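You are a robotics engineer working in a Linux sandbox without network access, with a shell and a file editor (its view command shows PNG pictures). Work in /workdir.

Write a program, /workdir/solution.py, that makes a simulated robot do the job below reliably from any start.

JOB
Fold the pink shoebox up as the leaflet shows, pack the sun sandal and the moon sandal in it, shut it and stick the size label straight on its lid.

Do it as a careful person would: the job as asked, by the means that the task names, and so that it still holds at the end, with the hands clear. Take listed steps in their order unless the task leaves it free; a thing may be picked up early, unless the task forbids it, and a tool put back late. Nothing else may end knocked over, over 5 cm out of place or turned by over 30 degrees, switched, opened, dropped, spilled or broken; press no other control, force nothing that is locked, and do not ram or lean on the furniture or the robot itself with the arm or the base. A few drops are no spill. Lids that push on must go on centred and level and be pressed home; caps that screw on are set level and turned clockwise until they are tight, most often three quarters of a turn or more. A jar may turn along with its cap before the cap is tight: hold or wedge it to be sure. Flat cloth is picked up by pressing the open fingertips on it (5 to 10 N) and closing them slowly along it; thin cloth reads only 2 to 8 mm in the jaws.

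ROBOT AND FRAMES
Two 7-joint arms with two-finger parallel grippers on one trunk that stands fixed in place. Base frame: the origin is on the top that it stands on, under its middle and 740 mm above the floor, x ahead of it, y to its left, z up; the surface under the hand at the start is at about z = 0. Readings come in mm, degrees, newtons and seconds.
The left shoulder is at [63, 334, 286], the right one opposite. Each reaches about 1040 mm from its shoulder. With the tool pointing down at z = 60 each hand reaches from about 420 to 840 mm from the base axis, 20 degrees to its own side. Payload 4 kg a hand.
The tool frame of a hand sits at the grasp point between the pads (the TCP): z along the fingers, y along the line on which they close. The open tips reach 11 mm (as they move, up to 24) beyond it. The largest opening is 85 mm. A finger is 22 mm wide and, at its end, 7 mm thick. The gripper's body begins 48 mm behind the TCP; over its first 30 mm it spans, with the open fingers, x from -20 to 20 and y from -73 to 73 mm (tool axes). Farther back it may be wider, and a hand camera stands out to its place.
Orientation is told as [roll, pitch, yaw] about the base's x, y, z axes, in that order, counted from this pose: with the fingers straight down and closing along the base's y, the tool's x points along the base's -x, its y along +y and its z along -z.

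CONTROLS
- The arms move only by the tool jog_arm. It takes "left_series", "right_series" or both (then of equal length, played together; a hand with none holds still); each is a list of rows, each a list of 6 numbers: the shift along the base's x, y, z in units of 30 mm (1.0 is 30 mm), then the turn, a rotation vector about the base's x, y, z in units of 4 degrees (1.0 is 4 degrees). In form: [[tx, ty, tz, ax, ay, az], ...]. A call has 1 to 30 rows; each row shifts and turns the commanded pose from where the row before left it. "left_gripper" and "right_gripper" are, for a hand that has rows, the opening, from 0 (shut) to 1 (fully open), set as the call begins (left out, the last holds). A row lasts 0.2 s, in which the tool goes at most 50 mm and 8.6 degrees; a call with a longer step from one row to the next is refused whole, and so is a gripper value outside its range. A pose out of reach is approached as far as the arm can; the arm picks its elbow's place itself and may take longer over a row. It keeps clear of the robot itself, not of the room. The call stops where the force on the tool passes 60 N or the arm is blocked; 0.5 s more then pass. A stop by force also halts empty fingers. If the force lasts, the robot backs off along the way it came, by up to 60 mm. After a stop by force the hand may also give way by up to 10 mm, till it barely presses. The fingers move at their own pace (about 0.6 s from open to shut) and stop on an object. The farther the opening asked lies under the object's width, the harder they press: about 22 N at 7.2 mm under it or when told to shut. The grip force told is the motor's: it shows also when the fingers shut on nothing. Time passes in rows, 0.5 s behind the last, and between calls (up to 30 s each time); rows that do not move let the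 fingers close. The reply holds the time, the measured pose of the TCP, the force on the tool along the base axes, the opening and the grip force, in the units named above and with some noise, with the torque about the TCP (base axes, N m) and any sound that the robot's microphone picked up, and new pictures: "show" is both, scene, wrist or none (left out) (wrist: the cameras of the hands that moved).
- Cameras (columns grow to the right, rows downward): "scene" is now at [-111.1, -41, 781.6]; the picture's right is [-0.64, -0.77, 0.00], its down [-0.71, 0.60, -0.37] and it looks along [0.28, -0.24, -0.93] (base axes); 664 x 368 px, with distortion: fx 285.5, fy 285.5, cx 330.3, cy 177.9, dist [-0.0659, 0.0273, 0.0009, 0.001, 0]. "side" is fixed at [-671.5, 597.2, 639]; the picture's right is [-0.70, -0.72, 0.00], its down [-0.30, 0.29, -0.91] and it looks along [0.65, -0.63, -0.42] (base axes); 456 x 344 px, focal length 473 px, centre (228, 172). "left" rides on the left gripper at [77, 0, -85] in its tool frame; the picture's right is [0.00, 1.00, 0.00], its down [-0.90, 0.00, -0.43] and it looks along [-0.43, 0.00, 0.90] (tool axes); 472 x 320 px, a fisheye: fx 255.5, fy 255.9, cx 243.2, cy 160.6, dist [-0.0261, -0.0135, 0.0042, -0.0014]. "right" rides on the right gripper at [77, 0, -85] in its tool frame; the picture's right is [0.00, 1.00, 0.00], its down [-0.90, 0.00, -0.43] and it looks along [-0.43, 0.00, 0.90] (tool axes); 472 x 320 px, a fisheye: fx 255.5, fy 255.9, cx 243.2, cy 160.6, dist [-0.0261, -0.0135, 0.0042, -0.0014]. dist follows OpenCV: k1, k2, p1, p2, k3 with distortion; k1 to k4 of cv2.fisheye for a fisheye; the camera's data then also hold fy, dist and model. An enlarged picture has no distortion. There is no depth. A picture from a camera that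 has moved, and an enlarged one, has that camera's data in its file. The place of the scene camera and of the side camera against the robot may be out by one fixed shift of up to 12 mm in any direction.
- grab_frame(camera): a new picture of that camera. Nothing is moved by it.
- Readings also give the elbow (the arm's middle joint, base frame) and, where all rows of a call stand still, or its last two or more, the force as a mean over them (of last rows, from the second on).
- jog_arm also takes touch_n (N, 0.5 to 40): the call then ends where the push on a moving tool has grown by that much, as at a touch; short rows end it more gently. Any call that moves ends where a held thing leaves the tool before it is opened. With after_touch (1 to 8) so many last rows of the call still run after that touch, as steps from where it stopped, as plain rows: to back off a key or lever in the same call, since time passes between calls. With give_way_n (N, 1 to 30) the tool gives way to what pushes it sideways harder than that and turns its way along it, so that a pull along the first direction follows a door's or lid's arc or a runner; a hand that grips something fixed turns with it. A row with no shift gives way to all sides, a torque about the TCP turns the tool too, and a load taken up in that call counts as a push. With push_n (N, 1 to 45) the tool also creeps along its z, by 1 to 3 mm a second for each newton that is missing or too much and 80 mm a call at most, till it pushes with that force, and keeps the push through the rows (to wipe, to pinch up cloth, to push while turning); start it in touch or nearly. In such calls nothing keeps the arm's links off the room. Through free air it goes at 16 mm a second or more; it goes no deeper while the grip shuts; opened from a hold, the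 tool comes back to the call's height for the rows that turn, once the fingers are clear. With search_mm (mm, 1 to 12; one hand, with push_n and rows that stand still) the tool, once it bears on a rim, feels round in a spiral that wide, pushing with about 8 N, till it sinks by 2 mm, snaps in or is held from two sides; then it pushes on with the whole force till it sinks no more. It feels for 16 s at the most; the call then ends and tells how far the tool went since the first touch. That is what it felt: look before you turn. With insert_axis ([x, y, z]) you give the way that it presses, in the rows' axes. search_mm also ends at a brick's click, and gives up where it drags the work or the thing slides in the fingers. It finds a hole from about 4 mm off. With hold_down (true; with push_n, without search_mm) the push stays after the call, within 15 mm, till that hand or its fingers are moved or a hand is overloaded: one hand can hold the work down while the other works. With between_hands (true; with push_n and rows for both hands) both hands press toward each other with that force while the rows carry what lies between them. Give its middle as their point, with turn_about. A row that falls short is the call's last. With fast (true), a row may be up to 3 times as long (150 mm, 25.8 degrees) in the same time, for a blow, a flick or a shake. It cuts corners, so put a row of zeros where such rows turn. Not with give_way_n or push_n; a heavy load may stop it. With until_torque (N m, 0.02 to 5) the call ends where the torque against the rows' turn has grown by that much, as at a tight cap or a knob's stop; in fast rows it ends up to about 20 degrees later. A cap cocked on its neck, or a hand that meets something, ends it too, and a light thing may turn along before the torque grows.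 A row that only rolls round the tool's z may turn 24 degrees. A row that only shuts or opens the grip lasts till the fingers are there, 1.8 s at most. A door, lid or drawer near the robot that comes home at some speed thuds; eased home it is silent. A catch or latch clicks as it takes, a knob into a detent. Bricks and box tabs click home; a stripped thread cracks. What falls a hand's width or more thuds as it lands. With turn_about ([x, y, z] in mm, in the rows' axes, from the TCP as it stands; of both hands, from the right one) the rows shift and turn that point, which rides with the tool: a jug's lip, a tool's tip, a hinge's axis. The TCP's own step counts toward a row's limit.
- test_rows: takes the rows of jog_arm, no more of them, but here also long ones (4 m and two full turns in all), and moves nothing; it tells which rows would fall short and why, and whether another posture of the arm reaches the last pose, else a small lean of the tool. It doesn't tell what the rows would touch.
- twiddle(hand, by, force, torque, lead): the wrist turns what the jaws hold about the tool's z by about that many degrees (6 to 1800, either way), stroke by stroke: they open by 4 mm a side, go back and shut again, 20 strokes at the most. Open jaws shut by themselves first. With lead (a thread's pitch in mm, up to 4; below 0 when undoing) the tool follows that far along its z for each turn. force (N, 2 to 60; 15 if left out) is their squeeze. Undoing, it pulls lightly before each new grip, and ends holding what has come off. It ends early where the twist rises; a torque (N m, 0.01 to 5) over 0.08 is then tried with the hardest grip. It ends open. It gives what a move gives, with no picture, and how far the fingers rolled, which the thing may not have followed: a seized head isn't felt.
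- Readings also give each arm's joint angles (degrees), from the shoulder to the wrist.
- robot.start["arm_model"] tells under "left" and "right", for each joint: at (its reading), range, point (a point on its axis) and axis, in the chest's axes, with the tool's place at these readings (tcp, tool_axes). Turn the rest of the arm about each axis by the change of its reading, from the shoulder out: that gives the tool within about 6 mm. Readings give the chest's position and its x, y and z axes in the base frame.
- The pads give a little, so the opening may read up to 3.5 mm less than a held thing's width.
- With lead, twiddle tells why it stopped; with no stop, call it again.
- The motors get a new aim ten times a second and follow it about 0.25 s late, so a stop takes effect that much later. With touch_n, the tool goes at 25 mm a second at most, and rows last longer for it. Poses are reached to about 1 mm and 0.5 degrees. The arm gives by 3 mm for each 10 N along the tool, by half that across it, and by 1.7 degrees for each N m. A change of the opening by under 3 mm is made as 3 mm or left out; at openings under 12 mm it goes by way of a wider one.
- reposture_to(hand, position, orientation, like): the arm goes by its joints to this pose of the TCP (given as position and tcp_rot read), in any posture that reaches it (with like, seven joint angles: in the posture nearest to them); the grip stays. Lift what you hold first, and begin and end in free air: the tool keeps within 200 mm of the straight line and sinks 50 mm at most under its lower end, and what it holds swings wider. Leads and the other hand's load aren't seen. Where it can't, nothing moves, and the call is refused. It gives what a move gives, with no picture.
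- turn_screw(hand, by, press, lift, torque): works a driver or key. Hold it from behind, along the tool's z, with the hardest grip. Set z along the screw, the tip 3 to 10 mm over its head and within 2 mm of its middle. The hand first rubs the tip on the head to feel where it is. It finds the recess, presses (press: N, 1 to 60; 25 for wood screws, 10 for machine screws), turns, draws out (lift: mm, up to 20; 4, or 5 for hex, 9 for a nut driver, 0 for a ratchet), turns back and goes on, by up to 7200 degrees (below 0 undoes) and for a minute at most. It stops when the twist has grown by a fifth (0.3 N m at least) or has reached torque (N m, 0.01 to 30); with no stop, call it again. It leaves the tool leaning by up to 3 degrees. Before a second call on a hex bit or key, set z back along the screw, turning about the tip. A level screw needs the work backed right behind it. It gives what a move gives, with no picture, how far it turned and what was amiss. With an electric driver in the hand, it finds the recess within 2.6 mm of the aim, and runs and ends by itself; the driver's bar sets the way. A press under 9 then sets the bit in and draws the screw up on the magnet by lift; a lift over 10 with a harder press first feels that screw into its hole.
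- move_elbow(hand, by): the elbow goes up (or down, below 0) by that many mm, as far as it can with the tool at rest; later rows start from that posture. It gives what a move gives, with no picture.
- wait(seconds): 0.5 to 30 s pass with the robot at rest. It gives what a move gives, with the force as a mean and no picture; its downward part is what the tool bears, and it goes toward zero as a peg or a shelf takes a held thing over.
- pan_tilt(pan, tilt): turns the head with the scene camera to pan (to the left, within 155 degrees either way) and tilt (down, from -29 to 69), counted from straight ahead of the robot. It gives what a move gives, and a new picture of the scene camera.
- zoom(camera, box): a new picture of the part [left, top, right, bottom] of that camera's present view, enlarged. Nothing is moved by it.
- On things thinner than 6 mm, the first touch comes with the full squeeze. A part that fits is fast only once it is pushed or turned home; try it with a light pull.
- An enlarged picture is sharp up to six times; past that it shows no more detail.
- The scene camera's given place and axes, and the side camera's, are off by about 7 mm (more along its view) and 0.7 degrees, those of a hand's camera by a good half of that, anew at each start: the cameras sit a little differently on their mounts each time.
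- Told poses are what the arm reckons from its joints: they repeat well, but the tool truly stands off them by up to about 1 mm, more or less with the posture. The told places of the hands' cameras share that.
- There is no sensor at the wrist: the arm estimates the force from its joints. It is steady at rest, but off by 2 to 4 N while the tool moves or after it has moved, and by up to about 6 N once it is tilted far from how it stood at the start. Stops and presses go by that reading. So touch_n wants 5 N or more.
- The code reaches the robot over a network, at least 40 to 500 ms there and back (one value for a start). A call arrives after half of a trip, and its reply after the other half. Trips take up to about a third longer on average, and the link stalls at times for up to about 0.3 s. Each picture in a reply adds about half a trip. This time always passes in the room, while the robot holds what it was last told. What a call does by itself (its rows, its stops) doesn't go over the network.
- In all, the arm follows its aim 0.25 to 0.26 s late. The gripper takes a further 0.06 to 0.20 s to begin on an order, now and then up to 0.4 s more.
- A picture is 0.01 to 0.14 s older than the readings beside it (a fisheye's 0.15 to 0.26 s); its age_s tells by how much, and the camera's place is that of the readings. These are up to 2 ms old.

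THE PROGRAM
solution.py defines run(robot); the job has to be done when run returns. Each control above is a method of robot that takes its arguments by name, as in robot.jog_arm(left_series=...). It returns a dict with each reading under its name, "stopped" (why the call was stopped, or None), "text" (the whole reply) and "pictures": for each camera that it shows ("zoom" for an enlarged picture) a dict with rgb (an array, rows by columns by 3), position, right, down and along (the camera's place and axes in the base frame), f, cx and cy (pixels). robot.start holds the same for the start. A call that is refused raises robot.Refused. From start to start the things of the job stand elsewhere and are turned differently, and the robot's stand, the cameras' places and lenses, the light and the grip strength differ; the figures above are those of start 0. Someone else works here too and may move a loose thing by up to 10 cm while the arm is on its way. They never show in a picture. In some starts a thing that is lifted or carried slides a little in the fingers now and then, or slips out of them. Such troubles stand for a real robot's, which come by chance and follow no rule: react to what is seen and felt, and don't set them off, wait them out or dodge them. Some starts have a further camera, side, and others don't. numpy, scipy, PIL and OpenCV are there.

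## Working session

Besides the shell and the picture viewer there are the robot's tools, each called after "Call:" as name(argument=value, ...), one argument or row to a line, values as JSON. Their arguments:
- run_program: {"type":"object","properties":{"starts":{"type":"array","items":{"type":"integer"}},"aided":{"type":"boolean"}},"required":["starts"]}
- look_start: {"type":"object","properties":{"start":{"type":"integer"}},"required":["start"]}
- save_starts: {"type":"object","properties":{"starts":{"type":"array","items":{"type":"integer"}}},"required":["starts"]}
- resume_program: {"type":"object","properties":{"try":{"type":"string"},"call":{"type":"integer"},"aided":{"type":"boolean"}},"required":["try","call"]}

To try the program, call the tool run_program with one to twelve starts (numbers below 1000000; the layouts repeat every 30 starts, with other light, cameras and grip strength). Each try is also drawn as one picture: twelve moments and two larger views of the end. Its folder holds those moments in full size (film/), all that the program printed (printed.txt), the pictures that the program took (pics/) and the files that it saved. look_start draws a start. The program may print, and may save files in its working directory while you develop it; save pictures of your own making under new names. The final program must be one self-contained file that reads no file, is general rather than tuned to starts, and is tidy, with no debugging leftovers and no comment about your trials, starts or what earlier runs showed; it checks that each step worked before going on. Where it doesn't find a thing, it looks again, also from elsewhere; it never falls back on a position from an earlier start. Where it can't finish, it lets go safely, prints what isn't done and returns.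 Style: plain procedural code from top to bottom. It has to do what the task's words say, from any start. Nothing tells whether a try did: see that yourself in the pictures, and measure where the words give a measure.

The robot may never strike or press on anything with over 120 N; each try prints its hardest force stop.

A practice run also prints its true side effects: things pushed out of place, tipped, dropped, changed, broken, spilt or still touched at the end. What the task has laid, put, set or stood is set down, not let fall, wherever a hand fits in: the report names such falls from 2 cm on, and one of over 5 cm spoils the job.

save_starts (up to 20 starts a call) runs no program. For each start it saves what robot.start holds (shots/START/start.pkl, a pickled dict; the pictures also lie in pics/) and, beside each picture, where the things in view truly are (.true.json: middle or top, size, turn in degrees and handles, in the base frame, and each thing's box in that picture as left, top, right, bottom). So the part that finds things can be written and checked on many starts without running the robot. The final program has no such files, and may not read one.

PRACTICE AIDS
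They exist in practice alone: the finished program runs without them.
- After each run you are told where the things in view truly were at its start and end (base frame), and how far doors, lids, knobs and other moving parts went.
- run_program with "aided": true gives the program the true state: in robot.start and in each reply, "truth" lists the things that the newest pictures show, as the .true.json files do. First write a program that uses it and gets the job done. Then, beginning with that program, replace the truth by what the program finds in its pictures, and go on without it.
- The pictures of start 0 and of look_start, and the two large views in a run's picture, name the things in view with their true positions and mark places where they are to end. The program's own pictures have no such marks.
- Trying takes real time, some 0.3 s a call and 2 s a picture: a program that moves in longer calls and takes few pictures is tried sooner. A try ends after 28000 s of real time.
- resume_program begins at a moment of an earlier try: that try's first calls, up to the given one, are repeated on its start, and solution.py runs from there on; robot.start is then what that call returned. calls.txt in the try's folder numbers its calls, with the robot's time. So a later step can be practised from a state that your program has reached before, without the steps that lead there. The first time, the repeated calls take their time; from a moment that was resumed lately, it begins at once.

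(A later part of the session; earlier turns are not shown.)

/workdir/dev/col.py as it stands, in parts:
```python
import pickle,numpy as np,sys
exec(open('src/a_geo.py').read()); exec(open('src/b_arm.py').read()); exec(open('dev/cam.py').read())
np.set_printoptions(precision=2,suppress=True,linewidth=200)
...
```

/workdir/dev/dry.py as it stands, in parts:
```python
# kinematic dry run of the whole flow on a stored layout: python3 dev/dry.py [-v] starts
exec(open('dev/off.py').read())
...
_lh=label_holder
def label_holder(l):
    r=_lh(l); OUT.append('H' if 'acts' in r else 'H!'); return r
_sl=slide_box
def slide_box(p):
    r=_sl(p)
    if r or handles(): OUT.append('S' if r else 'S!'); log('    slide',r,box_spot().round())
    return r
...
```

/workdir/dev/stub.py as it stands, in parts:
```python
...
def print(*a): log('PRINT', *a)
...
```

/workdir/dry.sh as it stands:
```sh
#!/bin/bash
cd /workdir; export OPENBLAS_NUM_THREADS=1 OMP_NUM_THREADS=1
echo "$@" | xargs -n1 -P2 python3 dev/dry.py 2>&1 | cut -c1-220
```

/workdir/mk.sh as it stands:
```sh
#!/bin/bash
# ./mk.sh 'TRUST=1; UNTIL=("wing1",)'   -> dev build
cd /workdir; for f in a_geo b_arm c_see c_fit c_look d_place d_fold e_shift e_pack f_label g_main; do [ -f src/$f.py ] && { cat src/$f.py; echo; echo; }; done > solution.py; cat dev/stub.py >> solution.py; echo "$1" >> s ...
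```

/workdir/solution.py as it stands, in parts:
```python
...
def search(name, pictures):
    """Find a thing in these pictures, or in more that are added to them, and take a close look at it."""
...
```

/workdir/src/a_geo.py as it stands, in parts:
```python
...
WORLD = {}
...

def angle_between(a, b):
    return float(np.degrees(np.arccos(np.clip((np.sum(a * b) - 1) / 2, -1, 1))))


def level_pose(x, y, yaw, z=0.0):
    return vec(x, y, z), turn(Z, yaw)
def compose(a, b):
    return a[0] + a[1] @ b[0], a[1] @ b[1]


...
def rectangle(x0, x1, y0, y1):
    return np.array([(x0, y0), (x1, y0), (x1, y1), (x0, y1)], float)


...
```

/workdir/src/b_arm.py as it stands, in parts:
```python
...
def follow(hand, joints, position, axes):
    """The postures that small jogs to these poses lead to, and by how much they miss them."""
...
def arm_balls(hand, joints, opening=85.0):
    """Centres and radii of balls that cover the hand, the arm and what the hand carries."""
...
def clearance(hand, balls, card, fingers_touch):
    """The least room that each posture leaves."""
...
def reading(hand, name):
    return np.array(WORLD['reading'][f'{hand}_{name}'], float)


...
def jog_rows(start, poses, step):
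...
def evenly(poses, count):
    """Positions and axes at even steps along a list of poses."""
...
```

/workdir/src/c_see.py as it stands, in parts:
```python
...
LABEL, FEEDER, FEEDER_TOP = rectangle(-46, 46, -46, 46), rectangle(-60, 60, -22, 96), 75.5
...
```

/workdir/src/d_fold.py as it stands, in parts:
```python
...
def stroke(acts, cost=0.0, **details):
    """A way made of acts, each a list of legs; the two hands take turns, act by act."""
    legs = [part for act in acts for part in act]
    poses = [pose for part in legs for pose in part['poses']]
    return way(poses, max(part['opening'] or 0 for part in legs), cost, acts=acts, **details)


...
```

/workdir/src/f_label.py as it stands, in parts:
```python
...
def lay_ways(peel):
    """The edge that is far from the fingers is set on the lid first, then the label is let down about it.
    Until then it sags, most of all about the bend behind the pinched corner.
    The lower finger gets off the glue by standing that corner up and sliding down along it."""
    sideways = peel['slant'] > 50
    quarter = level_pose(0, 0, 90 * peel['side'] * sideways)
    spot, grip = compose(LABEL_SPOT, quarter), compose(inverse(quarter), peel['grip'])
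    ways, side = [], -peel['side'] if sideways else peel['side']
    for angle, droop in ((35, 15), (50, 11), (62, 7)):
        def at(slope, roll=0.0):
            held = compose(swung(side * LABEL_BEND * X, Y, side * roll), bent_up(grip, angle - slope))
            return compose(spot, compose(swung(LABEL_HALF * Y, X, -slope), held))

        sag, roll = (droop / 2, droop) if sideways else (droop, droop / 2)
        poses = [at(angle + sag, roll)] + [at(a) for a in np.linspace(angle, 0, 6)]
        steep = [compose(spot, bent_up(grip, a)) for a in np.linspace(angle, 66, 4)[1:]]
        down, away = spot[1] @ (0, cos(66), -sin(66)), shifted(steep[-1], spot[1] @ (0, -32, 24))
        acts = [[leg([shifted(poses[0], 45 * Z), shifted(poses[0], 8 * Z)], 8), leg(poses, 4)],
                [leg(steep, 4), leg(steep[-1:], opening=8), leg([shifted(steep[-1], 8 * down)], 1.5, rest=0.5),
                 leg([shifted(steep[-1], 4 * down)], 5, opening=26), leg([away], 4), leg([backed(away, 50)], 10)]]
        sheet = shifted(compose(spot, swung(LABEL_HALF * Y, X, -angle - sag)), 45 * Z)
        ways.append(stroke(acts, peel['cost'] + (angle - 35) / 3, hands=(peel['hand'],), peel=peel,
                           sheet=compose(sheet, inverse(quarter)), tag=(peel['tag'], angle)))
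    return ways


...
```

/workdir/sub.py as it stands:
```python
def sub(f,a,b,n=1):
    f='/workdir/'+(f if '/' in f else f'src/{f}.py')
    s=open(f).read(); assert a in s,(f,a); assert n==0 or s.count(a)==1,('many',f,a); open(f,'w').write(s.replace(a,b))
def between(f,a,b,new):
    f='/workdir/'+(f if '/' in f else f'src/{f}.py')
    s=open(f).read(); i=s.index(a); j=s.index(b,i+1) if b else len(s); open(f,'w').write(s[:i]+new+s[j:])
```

```bash
cd /workdir && cat src/c_look.py src/c_fit.py
```

```text
# ---------------------------------------------------------------- looking

EYE, GAZE, NECK = vec(77, 0, -85), vec(-0.2, 0, 0.98), vec(-155, 0, 830)
NOTHING = np.zeros((0, 4))


def hand_picture(hand):
    return developed(note(WORLD['robot'].grab_frame(camera=hand))['pictures'][hand], hand)


def head_picture(pan, tilt):
    reply = note(WORLD['robot'].pan_tilt(pan=float(np.clip(pan, -110, 110)), tilt=float(min(tilt, 69))))
    WORLD['head view'] = developed(reply['pictures']['scene'], 'scene')
    return WORLD['head view']


def close_up(points):
    """An enlarged picture of some points from the head, which turns to them if it has to."""
    view, off = WORLD['head view'], points.mean(0) - NECK
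    size = np.array(view['rgb'].shape[1::-1])
    if np.any(np.abs(project(view, points) - size / 2) > size / 2 - 10):
        view = head_picture(heading(off), heading((np.hypot(*off[:2]), -off[2])))
    pixels = np.clip(project(view, points), 12, size - 12)
    box = np.r_[pixels.min(0) - 12, pixels.max(0) + 12].astype(int)
    return developed(note(WORLD['robot'].zoom(camera='scene', box=box.tolist()))['pictures']['zoom'], 'scene')


def look_ways(target, distance, hands=HANDS, used=()):
    """Ways to point a hand's camera down at a target, if possible turned otherwise than in some used pictures."""
    ways = []
    for spin, tilt, lean in itertools.product(range(0, 360, 30), (0, 20, -20), (0, 25, -25)):
        axes = turn(Z, spin) @ turn(Y, tilt) @ turn(X, lean) @ DOWN
        alike = sum(max(0, 0.5 + axes[:, 1] @ picture['pose'][1][:, 0]) for picture in used)
        ways.append(way([(target - axes @ (EYE + distance * GAZE), axes)], 85, (abs(tilt) + abs(lean)) / 4 + 60 * alike, hands, False))
    return ways


def look_over(target, distance, hands=HANDS, used=()):
    """A list with a picture of a target from a hand above it; it is empty if no hand gets there."""
    for share in (1, 1.3, 0.75):
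        try:
            hand = get_ready(pairings(look_ways(target, share * distance, hands, used)))[0]['hand']
        except RuntimeError:
            continue
        picture = hand_picture(hand)
        mark_bare(chart([picture], ('table',))[0] > 0.9)
        return [picture]
    return []


def note_thing(name, pose):
    WORLD['things'][name] = pose
    WORLD['solids'].pop(name, None)
    if name == 'size label':
        WORLD['solids'][name] = prism(pose, rectangle(-60, 60, -46, 96), -FEEDER_TOP, 0)
    elif not packed(name):
        WORLD['solids'][name] = prism(pose, SANDAL, 0, 28)
    if name in WORLD['solids']:
        mark_bare(grown(covered([WORLD['solids'][name]['outline']], pose), 25 if name in SANDALS else 55))


def find(name, pictures, grid):
    """The pose of a thing that the pictures show on a grid, or None."""
    if name in SANDALS:
        middle = grid[len(grid) // 2, len(grid) // 2]
        last = WORLD['things'][name][0] if name in WORLD['things'] else np.inf
        whole = [pose for pose, yellow in find_sandals(pictures, grid)
                 if ((yellow > 0.012) == (name == 'sun sandal') or np.linalg.norm(pose[0] - last) < 15)
                 and np.abs(place(pose, at_height(SANDAL, 0)) - middle).max() < middle[0] - grid[0, 0, 0] - 8]
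        return min(whole, key=lambda pose: np.linalg.norm(pose[0] - middle), default=None)
    return find_label(pictures, grid) if name == 'size label' else find_blank(pictures)


def glance(name, hand):
    """Whether a hand's camera, from where it is, finds a thing near its last place."""
    pose = find(name, [hand_picture(hand)], patch(WORLD['things'][name][0] * (1, 1, 0), 170, 2))
    if pose and name in SANDALS and pose[1][:, 0] @ WORLD['things'][name][1][:, 0] < 0:
        pose = compose(pose, level_pose(0, 0, 180))
    if pose:
        note_thing(name, pose)
    return bool(pose)


def least_known(pictures, tried):
    """The middle of the largest part of the table within reach that no hand's camera has seen, and its area."""
    reach = np.min([np.linalg.norm(GRID - SHOULDER[hand], axis=-1) for hand in HANDS], 0) < 900
    unknown = reach & (distance_to(WORLD['table'], GRID) < 0) & ~WORLD['bare']
    close = [picture for picture in pictures if picture['camera'] in HANDS]
    if close:
        unknown &= chart(close, ('clear',))[0] < 0.5
    areas = cv2.blur(np.float32(unknown), (50, 50)) * 250 ** 2
    for point in tried:
        areas[np.linalg.norm(GRID - point, axis=-1) < 200] = -1
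    return GRID.reshape(-1, 3)[np.argmax(areas)], areas.max()


def search(name, pictures):
    """Find a thing in these pictures, or in more that are added to them, and take a close look at it."""
    tried = []
    for _ in range(10):
        guess = find(name, pictures, GRID)
        if guess and all(np.linalg.norm(guess[0] - point) > 40 for point in tried):
            tried.append(guess[0])
            close = look_over(place(guess, 90 * Y), 340) if name == 'shoebox' else look_over(guess[0], 230)
            pictures += close
            pose = close and find(name, close, patch(guess[0] * (1, 1, 0), 170, 2))
            if pose:
                return pose
        else:
            tried.append(least_known(pictures, tried)[0])
            pictures += look_over(tried[-1], 380)
    raise RuntimeError(f'the {name} is not to be found')


def seek(name):
    """Find a thing again, from above its last place or anywhere."""
    last = WORLD['things'][name][0]
    pictures = look_over(last, 230)
    pose = pictures and find(name, pictures, patch(last * (1, 1, 0), 170, 2))
    if not pose or np.linalg.norm(pose[0] - last) > 40:
        pose = search(name, pictures + [head_picture(pan, 62) for pan in (-90, 0, 90)])
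    note_thing(name, pose)


def survey():
    """Map the room, find the things of the job and set the hands' cameras true on the flat blank."""
    pictures = [head_picture(pan, 62) for pan in (0, -55, -110, 55, 110)]
    pictures += [hand_picture(hand) for hand in HANDS]
    map_room(pictures)
    WORLD['box'] = search('shoebox', pictures)
    views = pictures[-1:]
    for hand in 2 * HANDS:
        used = [view for view in views if view['camera'] == hand]
        if len(used) < 2:
            views += look_over(place(WORLD['box'], 90 * Y), 340, (hand,), used)
    pictures += views[1:]
    fit_blank(views)
    for name in ('size label',) + SANDALS:
        note_thing(name, search(name, pictures))
    pictures += [head_picture(pan, 69) for pan in (90, 0, -90)]
    tried = []
    for _ in range(4):
        map_room(pictures)
        mark_bare(grown(covered([panel[3] for panel in PANELS.values()], WORLD['box']), 25))
        for name, pose in WORLD['things'].items():
            note_thing(name, pose)
        point, area = least_known(pictures, tried)
        if area < 12000 or len(tried) == 3:
            break
        tried.append(point)
        pictures += look_over(point, 380)


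def look_at_box(expected=None, doubt=4.0):
    """Fit the box to new pictures, starting from what is expected of it. Returns how far off that it stands,
    or infinity if the hands had to leave their places for a better look."""
    before, earlier = WORLD['box'], dict(WORLD['folds'])
    WORLD['folds'].update(expected or {})
    points = place(before, box_points([{}]))
    pictures = [hand_picture(hand) for hand in HANDS] + [close_up(points)]
    if fit_box(pictures, earlier, doubt):
        return strayed(WORLD['box'], before, PANELS['base'][3])
    pictures, otherwise = [], {**earlier, 'lid': 48, 'tuck': 54} if earlier['lid'] > 58 else earlier
    for _ in range(3):
        pictures += look_over(points.mean(0), 380, HANDS, pictures)
        if len(pictures) > 1 and fit_box(pictures, otherwise, 70):
            return np.inf
    WORLD['folds'] = earlier
    raise RuntimeError('the box cannot be made out')


def look_round():
    """See afresh where the box and the loose things are, and how much of the table round them is bare."""
    taken = WORLD['peel'] or WORLD['folds']['labelled']
    for name in [name for name in SANDALS if not packed(name)] + ['size label'] * (not taken):
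        look_over(place(WORLD['things'][name], (*WORLD['random'].normal((0, -80), 80), 0)), 340)
        seek(name)
    look_at_box(doubt=30)
# ---------------------------------------------------------------- fitting the box to pictures
# A state is the box's x, y and yaw, the angle of each fold, and each camera's shift and turn on its mount.

FOLDS, CAMERAS = list(PANELS)[1:], ('scene',) + HANDS
SHAPE = 3 + len(FOLDS)
HIGHEST = np.where(np.arange(SHAPE + 6 * len(CAMERAS)) == 3 + FOLDS.index('lid'), 91, np.inf)
CORNERS = np.array([at_height(np.pad(panel[3], ((0, 8 - len(panel[3])), (0, 0)), 'edge'), CARD / 2) for panel in PANELS.values()])


def hangs_on(name, fold):
    return name is not None and (name == fold or hangs_on(PANELS[name][0], fold))


def edge_marks():
    """Points along the edges of all panels: the panel's number, the point, and the edge's outward normal."""
    marks = []
    for number, (_, _, _, outline) in enumerate(PANELS.values()):
        for a, b, normal in zip(outline, np.roll(outline, -1, 0), outward_normals(outline)):
            count = int(np.linalg.norm(b - a) / 8)
            marks += [(number, *(a + (i + 0.5) / count * (b - a)), CARD / 2, *normal, 0) for i in range(count)]
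    marks = np.array(marks)
    return marks[:, 0].astype(int), marks[:, 1:4], marks[:, 4:]


CARRIES = np.array([[hangs_on(name, fold) for fold in FOLDS] for name in PANELS])
MARK_PANELS, MARKS, MARK_NORMALS = edge_marks()


def shape_of(state):
    """The origin, axes and corners of all panels in a state."""
    poses = panel_poses(dict(zip(FOLDS, state[3:])), level_pose(*state[:3])).values()
    origins, axes = np.array([pose[0] for pose in poses]), np.array([pose[1] for pose in poses])
    return origins, axes, origins[:, None] + CORNERS @ np.swapaxes(axes, 1, 2)


def cast(shape, eye, sights):
    """The panel that each line of sight meets first, and how far off; infinitely far if it meets none."""
    corners, normals = shape[2] - eye, shape[1][..., 2]
    fans = np.cross(corners, np.roll(corners, -1, 1))
    fans *= np.sign(np.sum(fans.sum(1) * corners[:, 0], 1))[:, None, None]
    sights = np.float32(sights.T)
    inside = (np.float32(fans).reshape(-1, 3) @ sights).reshape(len(fans), 8, -1).min(1) >= 0
    nearness = inside * (np.float32(normals / np.sum(normals * corners[:, 0], 1)[:, None]) @ sights)
    return nearness.argmax(0), 1 / np.maximum(nearness.max(0), 1e-9)


def sampled(picture):
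    """Lines of sight on and round the pink in a picture, with how much each speaks for card and its shade."""
    step = picture['rgb'].shape[1] // 90
    rows, columns = np.nonzero(cv2.dilate(np.uint8(picture['card'][2::step, 2::step] > 0), np.ones((17, 17))))
    rows, columns = (2 + step * values[picture['card'][2 + step * rows, 2 + step * columns] != 0] for values in (rows, columns))
    return picture['pose'][0], rays(picture, np.c_[columns, rows]), picture['card'][rows, columns], picture['shade'][rows, columns]


def misfit(state, views):
    """How many lines of sight speak plainly against a state, and how much more by their shade."""
    shape, wrong, uneven = shape_of(state), 0, 0
    for eye, sights, card, shade in views:
        panel, far = cast(shape, eye, sights)
        against = np.abs(card[(far < 5000) != (card > 0)])
        wrong += np.sum(against == 1)
        both = (far < 5000) & (card > 0)
        panel, shade = panel[both], shade[both]
        means = np.bincount(panel, shade) / np.maximum(np.bincount(panel), 1)
        uneven += against[against < 1].sum() + np.minimum(6 * (shade - means[panel]) ** 2, 0.8).sum()
    return wrong, uneven


def oddness(change, spread):
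    return 4 * np.log1p((change[:SHAPE] / spread) ** 2).sum()


def climb(state, spread, views):
    """Search round a state for a better one, by steps from its spread down to small ones."""
    def cost(trial):
        return sum(misfit(trial, views)) + oddness(trial - start, spread)

    start, moves = state, np.eye(len(state))[:SHAPE]
    moves[2] = np.r_[np.radians(60) * turn(Z, state[2])[:2, 0], 1, 0 * state[3:]] / 3
    sizes = [max(9, spread[0])] * 3 + list(spread[3:])
    for i, name in enumerate(FOLDS):
        if name in ('lid', 'tuck') or name[0] == 'inner':
            parent = 3 + i - 1 - (name[0] == 'inner')
            moves = np.vstack([moves, moves[parent] - moves[3 + i]])
            sizes.append(sizes[parent])
    least = cost(state)
    for step in (48, 24, 12, 6, 3):
        for _ in range(4):
            before = least
            for change in moves[np.array(sizes) >= max(4, 0.7 * step)]:
                for trial in np.minimum([state + step * change, state - step * change], HIGHEST):
                    if (value := cost(trial)) < least:
                        least, state = value, trial
                        break
            if least == before:
                break
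    return state


def edge_errors(state, picture, reach):
    """How many pixels each visible edge point is off the edge in the picture, its weight, and how that changes
    with the box's part of the state and with the camera's mount."""
    origins, axes, _ = shape = shape_of(state)
    eye, camera = picture['pose']
    normals, outward = axes[MARK_PANELS, :, 2], (axes[MARK_PANELS] @ MARK_NORMALS[..., None])[..., 0]
    points = origins[MARK_PANELS] + (axes[MARK_PANELS] @ MARKS[..., None])[..., 0]
    points += CARD / 2 * np.sign(np.sum((eye - points) * normals, 1))[:, None] * normals
    far, pixels = np.linalg.norm(points - eye, axis=1), project(picture, points)
    slopes = np.stack([project(picture, points + 0.5 * axis) - project(picture, points - 0.5 * axis) for axis in (X, Y, Z)], -1)
    aside = np.cross(np.cross(normals, outward), points - eye)
    aside *= (np.sign(np.sum(aside * outward, 1)) / np.linalg.norm(aside, axis=1))[:, None]
    along = (slopes @ np.cross(normals, outward)[..., None])[..., 0]
    stretch = np.linalg.norm(along, axis=1) + 1e-9
    along /= stretch[:, None]
    across = along[:, ::-1] * (1, -1)
    across *= np.sign(np.einsum('ij,ijk,ik->i', across, slopes, aside))[:, None]
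    beyond, gap = cast(shape, eye, (points + 3 * aside - eye) / far[:, None])
    shown = (cast(shape, eye, (points - eye) / far[:, None])[1] > far - 3) & (gap > far - 8)
    shown &= (gap > far + 12) | (np.abs(np.sum(normals * axes[beyond, :, 2], 1)) < 0.8)
    shown &= (pick(picture['sharp'], pixels) > 0.99) & ((points - eye) @ camera[:, 2] > 0.5 * far)
    points, pixels, along, across, slopes, outline = (v[shown] for v in (points, pixels, along, across, slopes, gap > 5000))
    offsets = np.arange(-reach - 3, reach + 4)
    strip = pixels[:, None, None] + offsets[:, None, None] * across[:, None, None] + vec(-2, 0, 2)[:, None] * along[:, None, None]
    rosy, shade, sharp = (pick(picture[name], strip) for name in ('rosy', 'shade', 'sharp'))
    paler = (rosy[:, :-2] - rosy[:, 2:]).mean(-1)
    strength = np.where(outline[:, None], paler, np.abs(shade[:, :-2] - shade[:, 2:]).mean(-1) / 2 + np.abs(paler) / 2)
    strength = ndimage.gaussian_filter1d(strength, 0.7, axis=1)
    a, b, c = strength[:, :-2], strength[:, 1:-1], strength[:, 2:]
    merit = np.where((b > a) & (b >= c), np.clip(b / 0.08 - 0.25, 0, 1), 0) * (sharp.min(-1)[:, 2:-2] > 0.99)
    best = np.arange(len(b)), np.argmax(merit * (1 + 2 * b) / (1 + (offsets[2:-2] / reach) ** 2), 1)
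    errors = offsets[2:-2][best[1]] + 0.5 * (c - a)[best] / np.maximum((2 * b - a - c)[best], 1e-6)
    pulls = np.einsum('ij,ijk->ik', across, slopes)
    hinges = np.array([(origins[i] + axes[i] @ PANELS[name][1], axes[i] @ PANELS[name][2]) for i, name in enumerate(FOLDS, 1)])
    moments = np.radians(np.cross(points, pulls))
    by_box = np.c_[pulls[:, :2], np.radians(np.cross(points - origins[0], pulls))[:, 2],
                   CARRIES[MARK_PANELS[shown]] * (moments @ hinges[:, 1].T + np.radians(pulls) @ np.cross(hinges[:, 0], hinges[:, 1]).T)]
    by_mount = -np.c_[pulls @ camera, np.radians(np.cross(points - eye, pulls)) @ camera]
    scatter = 0.6 + 0.5 * np.linalg.norm(pulls, axis=1)
    weights = merit[best] * np.minimum(stretch[shown], 1) * np.where(outline, 1, 0.5) / (3 * scatter) ** 2
    return errors, weights / (1 + (errors / (scatter + reach / 4)) ** 2) ** 2, by_box, by_mount


def polish(state, guess, doubts, pictures, reaches):
    """Bring the edges of a state onto those in the pictures, near a guess. Returns the state and its covariance.
    Each picture's camera may also stand a little off by itself, as the arm's joints do not tell its place exactly."""
    count = len(state)
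    state, guess = (np.r_[values, np.zeros(6 * len(pictures))] for values in (state, guess))
    firmness = np.diag(np.r_[np.zeros(count), np.tile(np.repeat((0.6, 0.1), 3), len(pictures)) ** -2.0])
    firmness[:count, :count] = np.linalg.inv(doubts)
    for reach in reaches:
        normal, pull = firmness.copy(), firmness @ (guess - state)
        for i, picture in enumerate(pictures):
            mount, own = SHAPE + 6 * CAMERAS.index(picture['camera']) + np.arange(6), count + 6 * i + np.arange(6)
            picture['pose'] = mounted(picture, state[mount] + state[own])
            errors, weights, by_box, by_mount = edge_errors(state, picture, reach)
            jacobian = np.zeros((len(errors), len(state)))
            jacobian[:, :SHAPE], jacobian[:, mount], jacobian[:, own] = by_box, by_mount, by_mount
            normal += jacobian.T * weights @ jacobian
            pull += jacobian.T @ (weights * errors)
        state = state + np.linalg.solve(normal, pull)
        state[:count] = np.minimum(state[:count], HIGHEST)
    return state[:count], np.linalg.inv(normal)[:count, :count]


def present_state(folds):
    return np.r_[box_spot(), [folds[name] for name in FOLDS], np.ravel([WORLD['mounts'][camera] for camera in CAMERAS])]


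def fit_box(pictures, earlier, doubt):
    """Fit the box to pictures; its folds may be as expected or as they were earlier. Returns whether it fits."""
    pictures = [picture for picture in pictures if np.sum(picture['card'] > 0) > 500]
    views = [sampled(picture) for picture in pictures]
    pink, guess = sum(np.sum(view[2] > 0) for view in views), present_state(WORLD['folds'])
    worked = np.abs(guess - present_state(earlier))[3:SHAPE] > 0
    loose = np.where(worked, 20, np.where(CARRIES[1:] @ worked, 10, np.where(np.abs(guess[3:SHAPE]) > 10, 2.5, 0.7)))
    loose[[FOLDS.index(name) for side in (1, -1) if earlier['outer', side] > 80 for name in squared_by(side)]] = 0.01
    for doubt, loose in ((doubt, loose), (max(doubt, 50), np.maximum(loose, 4 * np.minimum(loose, 3)))):
        spread, fits = np.r_[doubt, doubt, doubt / 3, loose], []
        starts = [climb(start, spread, views) for start in [guess, present_state(earlier)][:1 + worked.any()]]
        for state in starts + [guess] * any(np.any(start != guess) for start in starts[:1]):
            wide = np.r_[np.maximum(spread, np.abs(state - guess)[:SHAPE]), np.repeat((1, 0.1, 0.1, 0.02, 0.1, 0.02), 3)]
            state, doubts = polish(state, guess, WORLD['doubts'] + np.diag(wide ** 2), pictures, (12, 12, 8, 5, 3, 3))
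            fits.append((misfit(state, [sampled(picture) for picture in pictures]), state, doubts))
        (wrong, _), state, doubts = min(fits, key=lambda fit: sum(fit[0]) + oddness(fit[1] - guess, spread))
        WORLD['misfit'] = wrong / max(pink, 1)
        confirmed = np.abs(state - guess)[:3].max() < 3 and np.abs(state - guess)[:SHAPE].max() < 8
        if pink > 300 and WORLD['misfit'] < (0.2 if confirmed else 0.07):
            WORLD['sd'] = np.sqrt(np.diag(doubts))
            WORLD.update(box=level_pose(*state[:3]), doubts=doubts, mounts=dict(zip(CAMERAS, state[SHAPE:].reshape(3, 6))))
            WORLD['folds'].update(zip(FOLDS, state[3:SHAPE]))
            for side in (1, -1):
                if WORLD['folds']['outer', side] > 80:
                    WORLD['folds'].update(dict.fromkeys(squared_by(side), 90))
            doubts[:SHAPE] = doubts[:, :SHAPE] = 0
            return True
    return False


def fit_blank(pictures):
    WORLD['doubts'] = np.diag(np.r_[np.zeros(SHAPE), np.repeat((8, 0.7, 3, 0.4, 3, 0.4), 3)] ** 2)
    return fit_box(pictures, WORLD['folds'], 20)
```

```bash
cd /workdir && cat > /tmp/lh.py <<'E'
import sys
src=open('dev/dry.py').read()
src=src.replace("def label_holder(l):\n","""def label_holder(l):
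    lay=l; hand=lay['hand']; w=stroke(lay['acts'][1:]); now=reading(hand,'joint angles'); print(now, lay['room'], lay['cost'])
    count=len(jog_rows(w['poses'][0], w['poses'], 30)); P,A=evenly([compose(WORLD['box'],p) for p in w['poses']],count); j=now[None]
    for i in range(count):
        j,m=follow(hand,j,P[i:i+1],A[i:i+1]); print(j.round(),m.round(1),clearance(hand,arm_balls(hand,j,26),[],True))
""")
exec(src)
E
export OPENBLAS_NUM_THREADS=1 OMP_NUM_THREADS=1; python3 /tmp/lh.py 13 2>&1 | cut -c1-250
```

```text
[-53.5  46.7  -0.5 133.  -61.7  57.2  75.9] 71.25479888916016 15.260362075466102
[[-45.  38.   2. 133. -60.  53.  61.]] [10.1] [72.8]
[[-40.  35.   3. 133. -58.  52.  55.]] [2.] [73.4]
[[-36.  33.   4. 132. -56.  50.  47.]] [2.2] [74.3]
[[-32.  31.   5. 130. -53.  49.  39.]] [2.2] [75.2]
[[-27.  29.   7. 129. -49.  48.  31.]] [2.2] [76.1]
[[-22.  28.   8. 127. -45.  48.  23.]] [2.1] [77.8]
[[-23.  28.   8. 127. -45.  48.  23.]] [0.] [78.]
[[-24.  26.   9. 128. -43.  51.  23.]] [0.6] [93.1]
[[-25.  24.  11. 128. -41.  53.  23.]] [0.6] [108.7]
[[-26.  22.  12. 126. -38.  56.  21.]] [1.1] [123.]
[[-26.  20.  13. 124. -36.  59.  19.]] [1.1] [125.4]
[[-27.  19.  14. 123. -34.  62.  18.]] [1.] [130.]
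13 ok F P P D D D 31 F S 33 63 60 F S 16 19 11 44 53 F S 34 41 45 17 55 17 19 38 F 38 7 24 17 H! 4 t979 cpu92
```

```bash
cd /workdir && python3 - <<'E'
exec(open('sub.py').read())
sub('src/f_label.py',"for a in np.linspace(angle, 66, 4)[1:]]","for a in np.linspace(angle, 66, 4)]")
E
cat > final.py <<'E'
# final build: src without the dev tags
import re, ast
s = '\n\n\n'.join(open(f'src/{f}.py').read().strip('\n') for f in 'a_geo b_arm c_see c_fit c_look d_place d_fold e_shift e_pack f_label g_main'.split()) + '\n'
while (m := re.search(r',\s*tag=', s)):
    i, depth = m.end(), 0
    while depth or s[i] not in ',)':
        depth += (s[i] in '([') - (s[i] in ')]'); i += 1
    s = s[:m.start()] + s[i:]
for a, b in (("        WORLD['misfit'] = wrong / max(pink, 1)\n", ""), ("WORLD['misfit'] < (0.2", "wrong / pink < (0.2"), ("            WORLD['sd'] = np.sqrt(np.diag(doubts))\n", "")):
    assert s.count(a) == 1, a
    s = s.replace(a, b)
assert 'tag' not in re.findall(r'\w+', s)
ast.parse(s)
open('solution.py', 'w').write(s)
E
./mk.sh 'TRUST=2; MOST=5; PATIENCE=2500'; ./dry.sh 13; python3 final.py; python3 -m pyflakes solution.py 2>&1 | head; wc solution.py; cat src/c_see.py
```

```text
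13 ok F P P D D D 31 F S 33 63 60 F S 16 19 11 44 53 F S 34 41 45 17 55 17 19 38 F 38 7 24 17 H 12 t994 cpu96
python3.13: No module named pyflakes
  2504  16339 127167 solution.py
# ---------------------------------------------------------------- pictures

MAST_BALLS = np.array([(0, 0, 25, 62), (40, 0, 95, 45), (-20, 0, 95, 45), (-80, 0, 95, 45)]
                      + [(-5 - 0.21 * z, 0, 100 + z, 32) for z in range(30, 640, 30)], float)


def lens(picture, local):
    """Pixels of points that are given along the camera's right, down and line of sight."""
    x, y, z = np.moveaxis(local, -1, 0)
    radius, k = np.hypot(x, y) + 1e-9, picture.get('dist')
    angle = np.arctan2(radius, z)
    if picture.get('model') == 'fisheye':
        near = np.minimum(angle, 1.3) ** 2
        scale = angle * (1 + near * (k[0] + near * (k[1] + near * (k[2] + near * k[3])))) / radius
        x, y = x * scale, y * scale
    else:
        scale = np.tan(np.minimum(angle, 1.1)) / radius
        x, y = x * scale, y * scale
        if k is not None:
            r2 = x * x + y * y
            scale = 1 + r2 * (k[0] + r2 * (k[1] + r2 * k[4]))
            x, y = (x * scale + 2 * k[2] * x * y + k[3] * (r2 + 2 * x * x),
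                    y * scale + k[2] * (r2 + 2 * y * y) + 2 * k[3] * x * y)
    return np.stack([picture['f'] * x + picture['cx'], picture.get('fy', picture['f']) * y + picture['cy']], -1)


def project(picture, points):
    return lens(picture, (np.asarray(points, float) - picture['pose'][0]) @ picture['pose'][1])


def rays(picture, pixels):
    """The directions in which these pixels look."""
    matrix = np.array([(picture['f'], 0, picture['cx']), (0, picture.get('fy', picture['f']), picture['cy']), (0, 0, 1)])
    flat = np.asarray(pixels, float).reshape(-1, 1, 2)
    undistort = cv2.fisheye.undistortPoints if picture.get('model') == 'fisheye' else cv2.undistortPoints
    flat = undistort(flat, matrix, np.array(picture.get('dist', [0] * 4), float))[:, 0]
    local = at_height(flat, 1)
    return ((local / np.linalg.norm(local, axis=1)[:, None]) @ picture['pose'][1].T).reshape(np.shape(pixels)[:-1] + (3,))


def pick(image, pixels):
    """The image's values at any array of pixels, zero outside it."""
    flat = np.clip(pixels, -9, 2000).reshape(-1, 2).astype(np.float32)
    rows = np.resize(flat, (len(flat) // 512 + 1, 512, 2))
    values = cv2.remap(image.astype(np.float32, copy=False), rows, None, cv2.INTER_LINEAR)
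    return values.reshape((-1,) + image.shape[2:])[:len(flat)].reshape(pixels.shape[:-1] + image.shape[2:])


def hidden_parts(picture):
    """Which pixels look past the robot itself, and which look toward the leaflet."""
    height, width = picture['rgb'].shape[:2]
    sights = rays(picture, np.stack(np.meshgrid(np.arange(1.5, width, 4), np.arange(1.5, height, 4)), -1))
    balls = [arm_balls(hand, reading(hand, 'joint angles'), float(reading(hand, 'opening'))) for hand in HANDS]
    centres = np.vstack([centres for centres, _ in balls] + [MAST_BALLS[:, :3]]) - picture['pose'][0]
    radii = np.concatenate([1.2 * radii + 2 for _, radii in balls] + [MAST_BALLS[:, 3]])
    squares = np.sum(centres ** 2, 1) - radii ** 2
    clear = np.all(sights @ centres[squares > 0].T < np.sqrt(squares[squares > 0]), -1)
    clear &= sights @ picture['pose'][1][:, 2] > 0.55
    printed = np.zeros_like(clear)
    for face in WORLD['poster']:
        corners = face - picture['pose'][0]
        printed |= np.abs(np.sign(sights @ np.cross(corners, np.roll(corners, -1, 0)).T).sum(-1)) == 4
    return [cv2.resize(np.float32(mask), (width, height)) > 0.9 for mask in (clear, printed)]


def along_edges(corners, count):
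    """Points at even steps along each edge of a polygon."""
    shares = np.arange(count)[:, None] / count
    return (corners[:, None] + shares * (np.roll(corners, -1, 0) - corners)[:, None]).reshape(-1, corners.shape[1])


def developed(picture, camera):
    """A picture with its camera's pose and what its pixels show by their colour."""
    axes = np.c_[picture['right'], picture['down'], picture['along']]
    picture = {**picture, 'camera': camera, 'told': (np.array(picture['position'], float), axes)}
    picture['pose'] = mounted(picture, WORLD['mounts'][camera])
    smooth = cv2.GaussianBlur(picture['rgb'].astype(np.float32), (0, 0), 0.7) + 4
    red, blue = np.log(smooth[..., 0] / smooth[..., 1]), np.log(smooth[..., 2] / smooth[..., 1])
    light, (clear, printed) = smooth.mean(-1), hidden_parts(picture)
    cool = cv2.GaussianBlur(blue - red, (0, 0), 1)
    bluish = clear & (cool > 0.08) & (light > 60) & (blue > 0)
    if camera not in WORLD['tints'] and bluish.mean() > 0.08:
        WORLD['tints'][camera] = np.median(red[bluish]) + 0.1, np.median(blue[bluish]) - 0.09
    tint = WORLD['tints'].get(camera, (0, 0))
    red, blue, cool = red - tint[0], blue - tint[1], cool + tint[0] - tint[1]
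    table = clear & (cool > 0.11) & (blue > 0.03) & (light > 45)
    usual = np.median(light[table]) if table.mean() > 0.02 else 125
    plain = clear & ~printed
    grey = plain & (np.abs(red) < 0.15) & (np.abs(blue) < 0.15)
    picture.update(clear=clear, printed=printed, light=light, rosy=np.clip(red, -0.1, 0.4), shade=np.log(light),
                   table=table & (light > 0.7 * usual) & (light < 1.45 * usual),
                   pink=(red > np.interp(smooth[..., 0], (240, 256), (0.15, 0.07))) & (red < 0.6) & (blue > -0.09) & (light > 45),
                   red=plain & (red > 0.56) & (blue > -0.22) & (light > 25),
                   yellow=clear & (red < 0.45) & (blue < -0.25 - red),
                   white=grey & (light > 1.3 * usual), dark=grey & (light < 0.82 * usual))
    mark_card(picture, red, (cool > 0.13) & (blue > 0.035) & (light > 50))
    return picture


def mark_card(picture, red, blue):
    """Note how much each pixel speaks for or against card, and where an edge of the card would show."""
    pink, clear = picture['pink'], picture['clear']
    usual = np.median(picture['light'][pink & clear]) if (pink & clear).any() else 200
    pink = np.uint8(pink & (clear | (red > 0.22) & (picture['light'] > 0.5 * usual)))
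    labels, _ = ndimage.label(cv2.morphologyEx(pink, cv2.MORPH_OPEN, np.ones((3, 3))))
    real = np.bincount(labels.ravel(), ~picture['printed'].ravel()) > 0.3 * np.bincount(labels.ravel()) + 30
    pink = real[labels] & (labels > 0)
    sandal = cv2.dilate(np.uint8(picture['red'] & (red > 0.65) | picture['yellow']), np.ones((7, 7)))
    unknown = cv2.morphologyEx(np.uint8(~pink & ~blue & (~clear | picture['pink'])), cv2.MORPH_OPEN, np.ones((5, 5))) | sandal
    picture['card'] = np.where(unknown, 0, np.where(pink, 1, np.where(blue, -1, -0.4)))
    picture['sharp'] = np.float32(cv2.dilate(unknown, np.ones((7, 7)), borderType=cv2.BORDER_CONSTANT, borderValue=1) == 0)


def mounted(picture, mount):
    """The camera's pose if it sits on its mount by this shift and turn off the told one."""
    return compose(picture['told'], (mount[:3], Rotation.from_rotvec(np.radians(mount[3:])).as_matrix()))


# ---------------------------------------------------------------- the room

def patch(middle, half, cell):
    """A square grid of points round a middle, rows along y and columns along x."""
    steps = np.arange(-half, half + cell / 2, cell)
    return middle + np.stack(np.meshgrid(steps, steps, [0]), -1)[:, :, 0]


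CELL = 5.0
GRID = patch(vec(150, 0, 0), 1350, CELL)
SANDALS = ('sun sandal', 'moon sandal')
SANDAL = np.array([(s * x, s * y) for s in (1, -1) for x, y in
                   ((63, 6), (55, 16), (30, 22), (-30, 22), (-55, 16), (-63, 6))], float)
LABEL, FEEDER, FEEDER_TOP = rectangle(-46, 46, -46, 46), rectangle(-60, 60, -22, 96), 75.5


def cell_of(points, grid=GRID):
    """Where points lie in a chart, as column and row."""
    return (np.asarray(points)[..., :2] - grid[0, 0, :2]) / (grid[0, 1, 0] - grid[0, 0, 0])


def chart(pictures, names, grid=GRID):
    """For each name and each point of a grid, the share of the pictures seeing the point that show this there."""
    sums = 0
    for picture in pictures:
        pixels, sharpness = project(picture, grid), picture['f'] ** 2 / np.sum((grid - picture['pose'][0]) ** 2, -1)
        sums += sharpness * np.array([pick(picture[name] * picture['clear'], pixels) for name in ('clear',) + names])
    return sums[1:] / np.maximum(sums[0], 0.01)


def covered(outlines, pose=ORIGIN, grid=GRID):
    """The cells of a grid that lie under some outlines."""
    mask = np.zeros(grid.shape[:2], np.uint8)
    for outline in outlines:
        corners = cell_of(place(pose, at_height(outline, 0)), grid)
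        cv2.fillPoly(mask, [np.round(16 * corners).astype(np.int32)], 1, shift=4)
    return mask > 0


def best_match(grid, parts, yaws):
    """The level pose in which parts, each some outlines and a chart of gains, gather the most, and that sum."""
    cell = grid[0, 1, 0] - grid[0, 0, 0]
    size = max(np.linalg.norm(outline, axis=1).max() for outlines, _ in parts for outline in outlines)
    stamp, best = patch(np.zeros(3), cell * np.ceil(size / cell), cell), (ORIGIN, -np.inf)
    for yaw in yaws:
        sums = sum(cv2.filter2D(np.float32(gains), -1, np.float32(covered(outlines, level_pose(0, 0, yaw), stamp)),
                                borderType=cv2.BORDER_CONSTANT) for outlines, gains in parts) * cell ** 2
        if sums.max() > best[1]:
            best = (grid.reshape(-1, 3)[np.argmax(sums)], turn(Z, yaw)), sums.max()
    return best


def disc(radius):
    return cv2.getStructuringElement(cv2.MORPH_ELLIPSE, (2 * int(radius / CELL) + 1,) * 2)


def opened(mask, radius):
    return cv2.morphologyEx(mask.astype(np.uint8), cv2.MORPH_OPEN, disc(radius)) > 0


def grown(mask, radius):
    return cv2.dilate(mask.astype(np.uint8), disc(radius)) > 0


def best_stretch(places, gains):
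    """The interval of places over which the gains add up to the most."""
    sums = np.r_[0, np.cumsum(np.bincount(((places - places.min()) / CELL).astype(int), gains))]
    end = np.argmax(sums - np.minimum.accumulate(sums))
    return places.min() + CELL * np.array([np.argmin(sums[:end + 1]), end])


def find_table(top, seen):
    """The table's middle, with x along its length, and its half length and half depth."""
    labels, _ = ndimage.label(opened(top, 15))
    cells = GRID[(np.bincount(labels.ravel()) > 1500)[labels] & (labels > 0)]
    if not len(cells):
        raise RuntimeError('the table is not to be seen')
    _, sizes, yaw = cv2.minAreaRect(cells[:, :2].astype(np.float32))
    axes = turn(Z, yaw + 90 * (sizes[0] < sizes[1]))
    local, gains = GRID @ axes, np.where(top, 1, -0.3 * seen)
    spans = [np.percentile(cells @ axes[:, 0], (0, 100)), None]
    for i in (1, 0, 1):
        inside = (local[..., 1 - i] > spans[1 - i][0]) & (local[..., 1 - i] < spans[1 - i][1])
        spans[i] = best_stretch(local[inside, i], gains[inside])
    return (axes @ vec(*np.mean(spans, 1), 0), axes), *np.diff(spans)[:, 0] / 2


def map_room(pictures):
    """Find the table, the leaflet at its back, the walls round it and all else that lies on it."""
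    seen, blue, pink, light = chart(pictures, ('clear', 'table', 'pink', 'light'))
    seen, top = seen > 0.5, (blue > 0.6 / len(pictures)) | opened(pink > 0.3, 65)
    table, length, depth = find_table(top, seen)
    outline = rectangle(-length, length, -depth, depth)
    gains = np.where(covered([outline], table) & ~top, seen, -1.0)
    foot = rectangle(-212, 212, -97, 97)
    leaflet, _ = best_match(GRID, [([foot], gains), ([rectangle(-212, 212, -170, -97)], top)],
                            yaw_of(table) + np.r_[-21:22:3, 159:202:3])
    hem = covered([rectangle(-200, 200, -135, -97)], leaflet)
    leaflet = compose(leaflet, level_pose(0, -38 * np.mean(seen[hem] & (blue + pink < 0.5)[hem]), 0))
    table = compose(table, level_pose(0, 0, 180 * (place(inverse(table), leaflet[0])[1] < 0)))
    solids = WORLD['solids']
    solids['leaflet'] = prism(compose(leaflet, (0 * X, np.c_[Y, Z, X])), [(-100, 0), (400, 0), (400, 275), (0, 275)], -225, 225)
    WORLD['poster'] = [place(leaflet, [(-235, y, 0), (235, y, 0), (235, 0, 285), (-235, 0, 285)]) for y in (-100, 100)]
    solids['wall'] = prism(table, rectangle(-3000, 3000, depth, 3000), -700, 2000)
    solids['aisle'] = prism(table, rectangle(-3000, 3000, -3000, -depth - 450), -700, 2000)
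    for end in (1, -1):
        beyond = light[seen & covered([rectangle(length + 40, length + 300, -depth + 50, depth) * (end, 1)], table)]
        low = len(beyond) > 500 and np.percentile(beyond, 15) < 0.6 * np.percentile(beyond, 90)
        solids['end', end] = prism(table, rectangle(length + 300 * low, 3000, -3000, 3000) * (end, 1), -700, 2000)
        solids['next table', end] = prism(table, rectangle(length, 3000, -depth, 3000) * (end, 1), -700, 90)
    WORLD['table'] = prism(table, outline, -1000, 1000)
    WORLD['bare'] = top | np.any([np.linalg.norm(GRID - foot * (1, 1, 0), axis=-1) < 110
                                  for foot in (vec(20, 0, 0), vec(-70, 0, 0), *SHOULDER.values())], 0)
    mark_bare(grown(covered([foot], leaflet), 15))


def mark_bare(cells):
    """Note cells as free of clutter, and for every cell how far off the nearest clutter is."""
    WORLD['bare'] |= cells
    clutter = opened(covered([WORLD['table']['outline']], WORLD['table']['pose']) & ~WORLD['bare'], 15)
    WORLD['elbow room'] = CELL * np.minimum(cv2.distanceTransform(np.uint8(~clutter), cv2.DIST_L2, 5), 200)


def find_blank(pictures):
    grid = GRID[::2, ::2]
    seen, pink = chart(pictures, ('clear', 'pink'), grid)
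    pose, area = best_match(grid, [([panel[3] for panel in PANELS.values()], 2 * pink - seen)], range(0, 360, 3))
    return pose if area > 40000 else None


def find_sandals(pictures, grid=GRID):
    """Up to two sandals in a grid: each one's pose and the area of yellow on it."""
    red, yellow, blue, pink = chart(pictures, ('red', 'yellow', 'table', 'pink'), grid + 14 * Z)
    gains, found = np.where(distance_to(WORLD['table'], grid) < 0, red + yellow - 0.5 * (blue + pink), 0), []
    for _ in SANDALS:
        pose, _ = best_match(grid, [([SANDAL], gains)], range(0, 180, 10))
        pose, area = best_match(grid, [([SANDAL], gains)], yaw_of(pose) + np.arange(-6, 7, 2))
        if area > 600:
            under = covered([SANDAL], pose, grid)
            found.append((pose, yellow[under].mean()))
            gains[under] = -0.5
    return found


def find_label(pictures, grid=GRID):
    """The label on its feeder: a white square with the feeder's dark top behind it."""
    white, dark, blue = chart(pictures, ('white', 'dark', 'table'), grid + FEEDER_TOP * Z)
    white, dark = np.where(distance_to(WORLD['table'], grid) < 0, [white, dark], 0)
    parts = [([LABEL], 2 * white - blue), ([1.5 * LABEL], -white), ([rectangle(-58, 58, 48, 94)], dark - blue)]
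    pose, _ = best_match(grid, parts, range(0, 360, 10))
    pose, _ = best_match(grid, parts, yaw_of(pose) + np.arange(-6, 7, 2))
    return shifted(pose, FEEDER_TOP * Z) if white[covered([LABEL], pose, grid)].mean() > 0.25 else None


def find_sheet(picture, frame):
    """The label where it lies within a little of a pose, in that pose's plane, or None."""
    grid = patch(np.zeros(3), 85, 1)
    light, rosy = (pick(picture[name], project(picture, place(frame, grid))) for name in ('light', 'rosy'))
    within = covered([LABEL], ORIGIN, grid)
    paper = np.percentile(light[within], 85)
    tinge = min(0.1, np.median(rosy[within & (light >= paper)]))
    white = cv2.morphologyEx(np.float32((light > 0.85 * paper) & (rosy < tinge + 0.07)), cv2.MORPH_CLOSE, np.ones((17, 17)))
    parts = [([LABEL], 2 * white), ([1.15 * LABEL], -white)]
    pose, _ = best_match(grid, parts, range(-30, 31, 3))
    pose, area = best_match(grid, parts, yaw_of(pose) + np.arange(-2, 2.1, 0.5))
    ink = np.mean(light[covered([0.85 * LABEL], pose, grid)] < 0.7 * paper)
    return compose(frame, pose) if area > 4800 and ink > 0.08 else None
```

```bash
cd /workdir && python3 - <<'E'
import ast,re,collections
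s=open('solution.py').read(); t=ast.parse(s)
c=collections.Counter(re.findall(r'\w+',s))
for n in t.body:
    names=[n.name] if isinstance(n,ast.FunctionDef) else [x.id for tt in getattr(n,'targets',[]) for x in ast.walk(tt) if isinstance(x,ast.Name)]
    for k in names:
        if c[k]<2: print('unused',k)
for f in ast.walk(t):
    if isinstance(f,ast.FunctionDef):
        st={x.id for x in ast.walk(f) if isinstance(x,ast.Name) and isinstance(x.ctx,ast.Store)}|{a.arg for a in f.args.args}
        ld={x.id for x in ast.walk(f) if isinstance(x,ast.Name) and isinstance(x.ctx,ast.Load)}
        u=st-ld-{'_'}
        if u: print(f.name,u)
k=collections.Counter(re.findall(r"'([a-z ]+)'",s))
print([a for a in re.findall(r"WORLD\['([a-z ]+)'\]",s) if k[a]<2 and a+'=' not in s])
print(max(map(len,s.split('\n'))), sum(len(l)>130 for l in s.split('\n')))
print(s.count("'room'"))
E
```

```text
unused angle_between
unused FEEDER
unused run
peel_label {'task'}
lay_label {'task', 'found'}
[]
157 10
1
```

```bash
cd /workdir && python3 - <<'E'
exec(open('sub.py').read())
sub('src/a_geo.py','''def angle_between(a, b):
    return float(np.degrees(np.arccos(np.clip((np.sum(a * b) - 1) / 2, -1, 1))))


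''','')
sub('src/c_see.py',"LABEL, FEEDER, FEEDER_TOP = rectangle(-46, 46, -46, 46), rectangle(-60, 60, -22, 96), 75.5","LABEL, FEEDER_TOP = rectangle(-46, 46, -46, 46), 75.5")
sub('final.py','''for a, b in (''','''for a, b in ((" 'room': room[i],", ""), ''')
E
grep -n "angle_between\|FEEDER\b" dev/*.py | head; python3 final.py; awk 'length>125 {print FILENAME": "FNR": "length}' solution.py | wc -l; awk 'length>128 {print FNR": "$0}' solution.py
```

```text
dev/sol_080.py:57:def angle_between(a, b):
dev/sol_080.py:738:LABEL, FEEDER, FEEDER_TOP = rectangle(-46, 46, -46, 46), rectangle(-60, 60, -22, 96), 75.5
26
690:                    pink=(red > np.interp(smooth[..., 0], (240, 256), (0.15, 0.07))) & (red < 0.6) & (blue > -0.09) & (light > 45),
892: CORNERS = np.array([at_height(np.pad(panel[3], ((0, 8 - len(panel[3])), (0, 0)), 'edge'), CARD / 2) for panel in PANELS.values()])
937:     return picture['pose'][0], rays(picture, np.c_[columns, rows]), picture['card'][rows, columns], picture['shade'][rows, columns]
1008:     strip = pixels[:, None, None] + offsets[:, None, None] * across[:, None, None] + vec(-2, 0, 2)[:, None] * along[:, None, None]
1021:                    CARRIES[MARK_PANELS[shown]] * (moments @ hinges[:, 1].T + np.radians(pulls) @ np.cross(hinges[:, 0], hinges[:, 1]).T)]
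1120:         ways.append(way([(target - axes @ (EYE + distance * GAZE), axes)], 85, (abs(tilt) + abs(lean)) / 4 + 60 * alike, hands, False))
1703:     return [leg(at([start + overhang * out + 85 * Z, start + overhang * out + 7 * Z, start + 7 * Z]), opening=0), leg(at([start - Z, arc[0]]), 5, bear=-out),
1728:     return job_of(ways, hold_ways([(0, 35), (0, 20)], Y), {'front': sprung(angle) - 8, moving[1]: -28, moving[2]: -28}, moving, [{'front': angle}])
1755:     return job_of(ways, hold_ways([(0, -15), (0, -21), (0, -10)], Y, (0, 8, -8, 15, -15)), after, moving, [{'back': angle, 'lid': 52 - angle, 'tuck': 30}])
1786:     ways = pry_ways([vec(side * SIDE_U, 0, 0)], side * X, [(roll, INNER_END - SIDE_U - roll, 130, 1.5), (0, roll + 1, 86, 2, 45)])
1910:         path = [(lid, tuck), (ahead, tuck + 10), (ahead, max(tuck + 12, 72)), (42, 98), (40, 122), (52, 122), (62, 118), (71, 107)]
1966:                 poses = [compose(inverse(WORLD['box']), compose(level_pose(*spot), handles()[work['number']][0])) for spot in spots]
1968:                                                leg(poses, 15), leg(poses[-1:], opening=40), leg([backed(poses[-1], 70)])], WORLD['box']):
2019:             ways.append(stroke([[leg([backed(before, 80), before], opening=0), leg([last], 8), leg([after, backed(after, 80)])]],
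2038:         shifts = random.uniform(0.2, 1.4, (150, 1)) * wanted + random.normal(0, apart(goal, box_spot()) / 3, (150, 3)) * (1, 1, 0)
2074:         if name in WORLD['solids'] and (distance_to(WORLD['solids'][name], centres) - radii).min() < (12 if WORLD['fuss'] else 40):
2310:     return {**job_of(ways, None, {'labelled': 1}, PANELS), 'do': lay_label if WORLD['peel'] else peel_label, 'barred': not peels}Traceback (most recent call last):
  File "<stdin>", line 8, in <module>
  File "<string>", line 3, in sub
FileNotFoundError: [Errno 2] No such file or directory: '/workdir/src/final.py.py'
```

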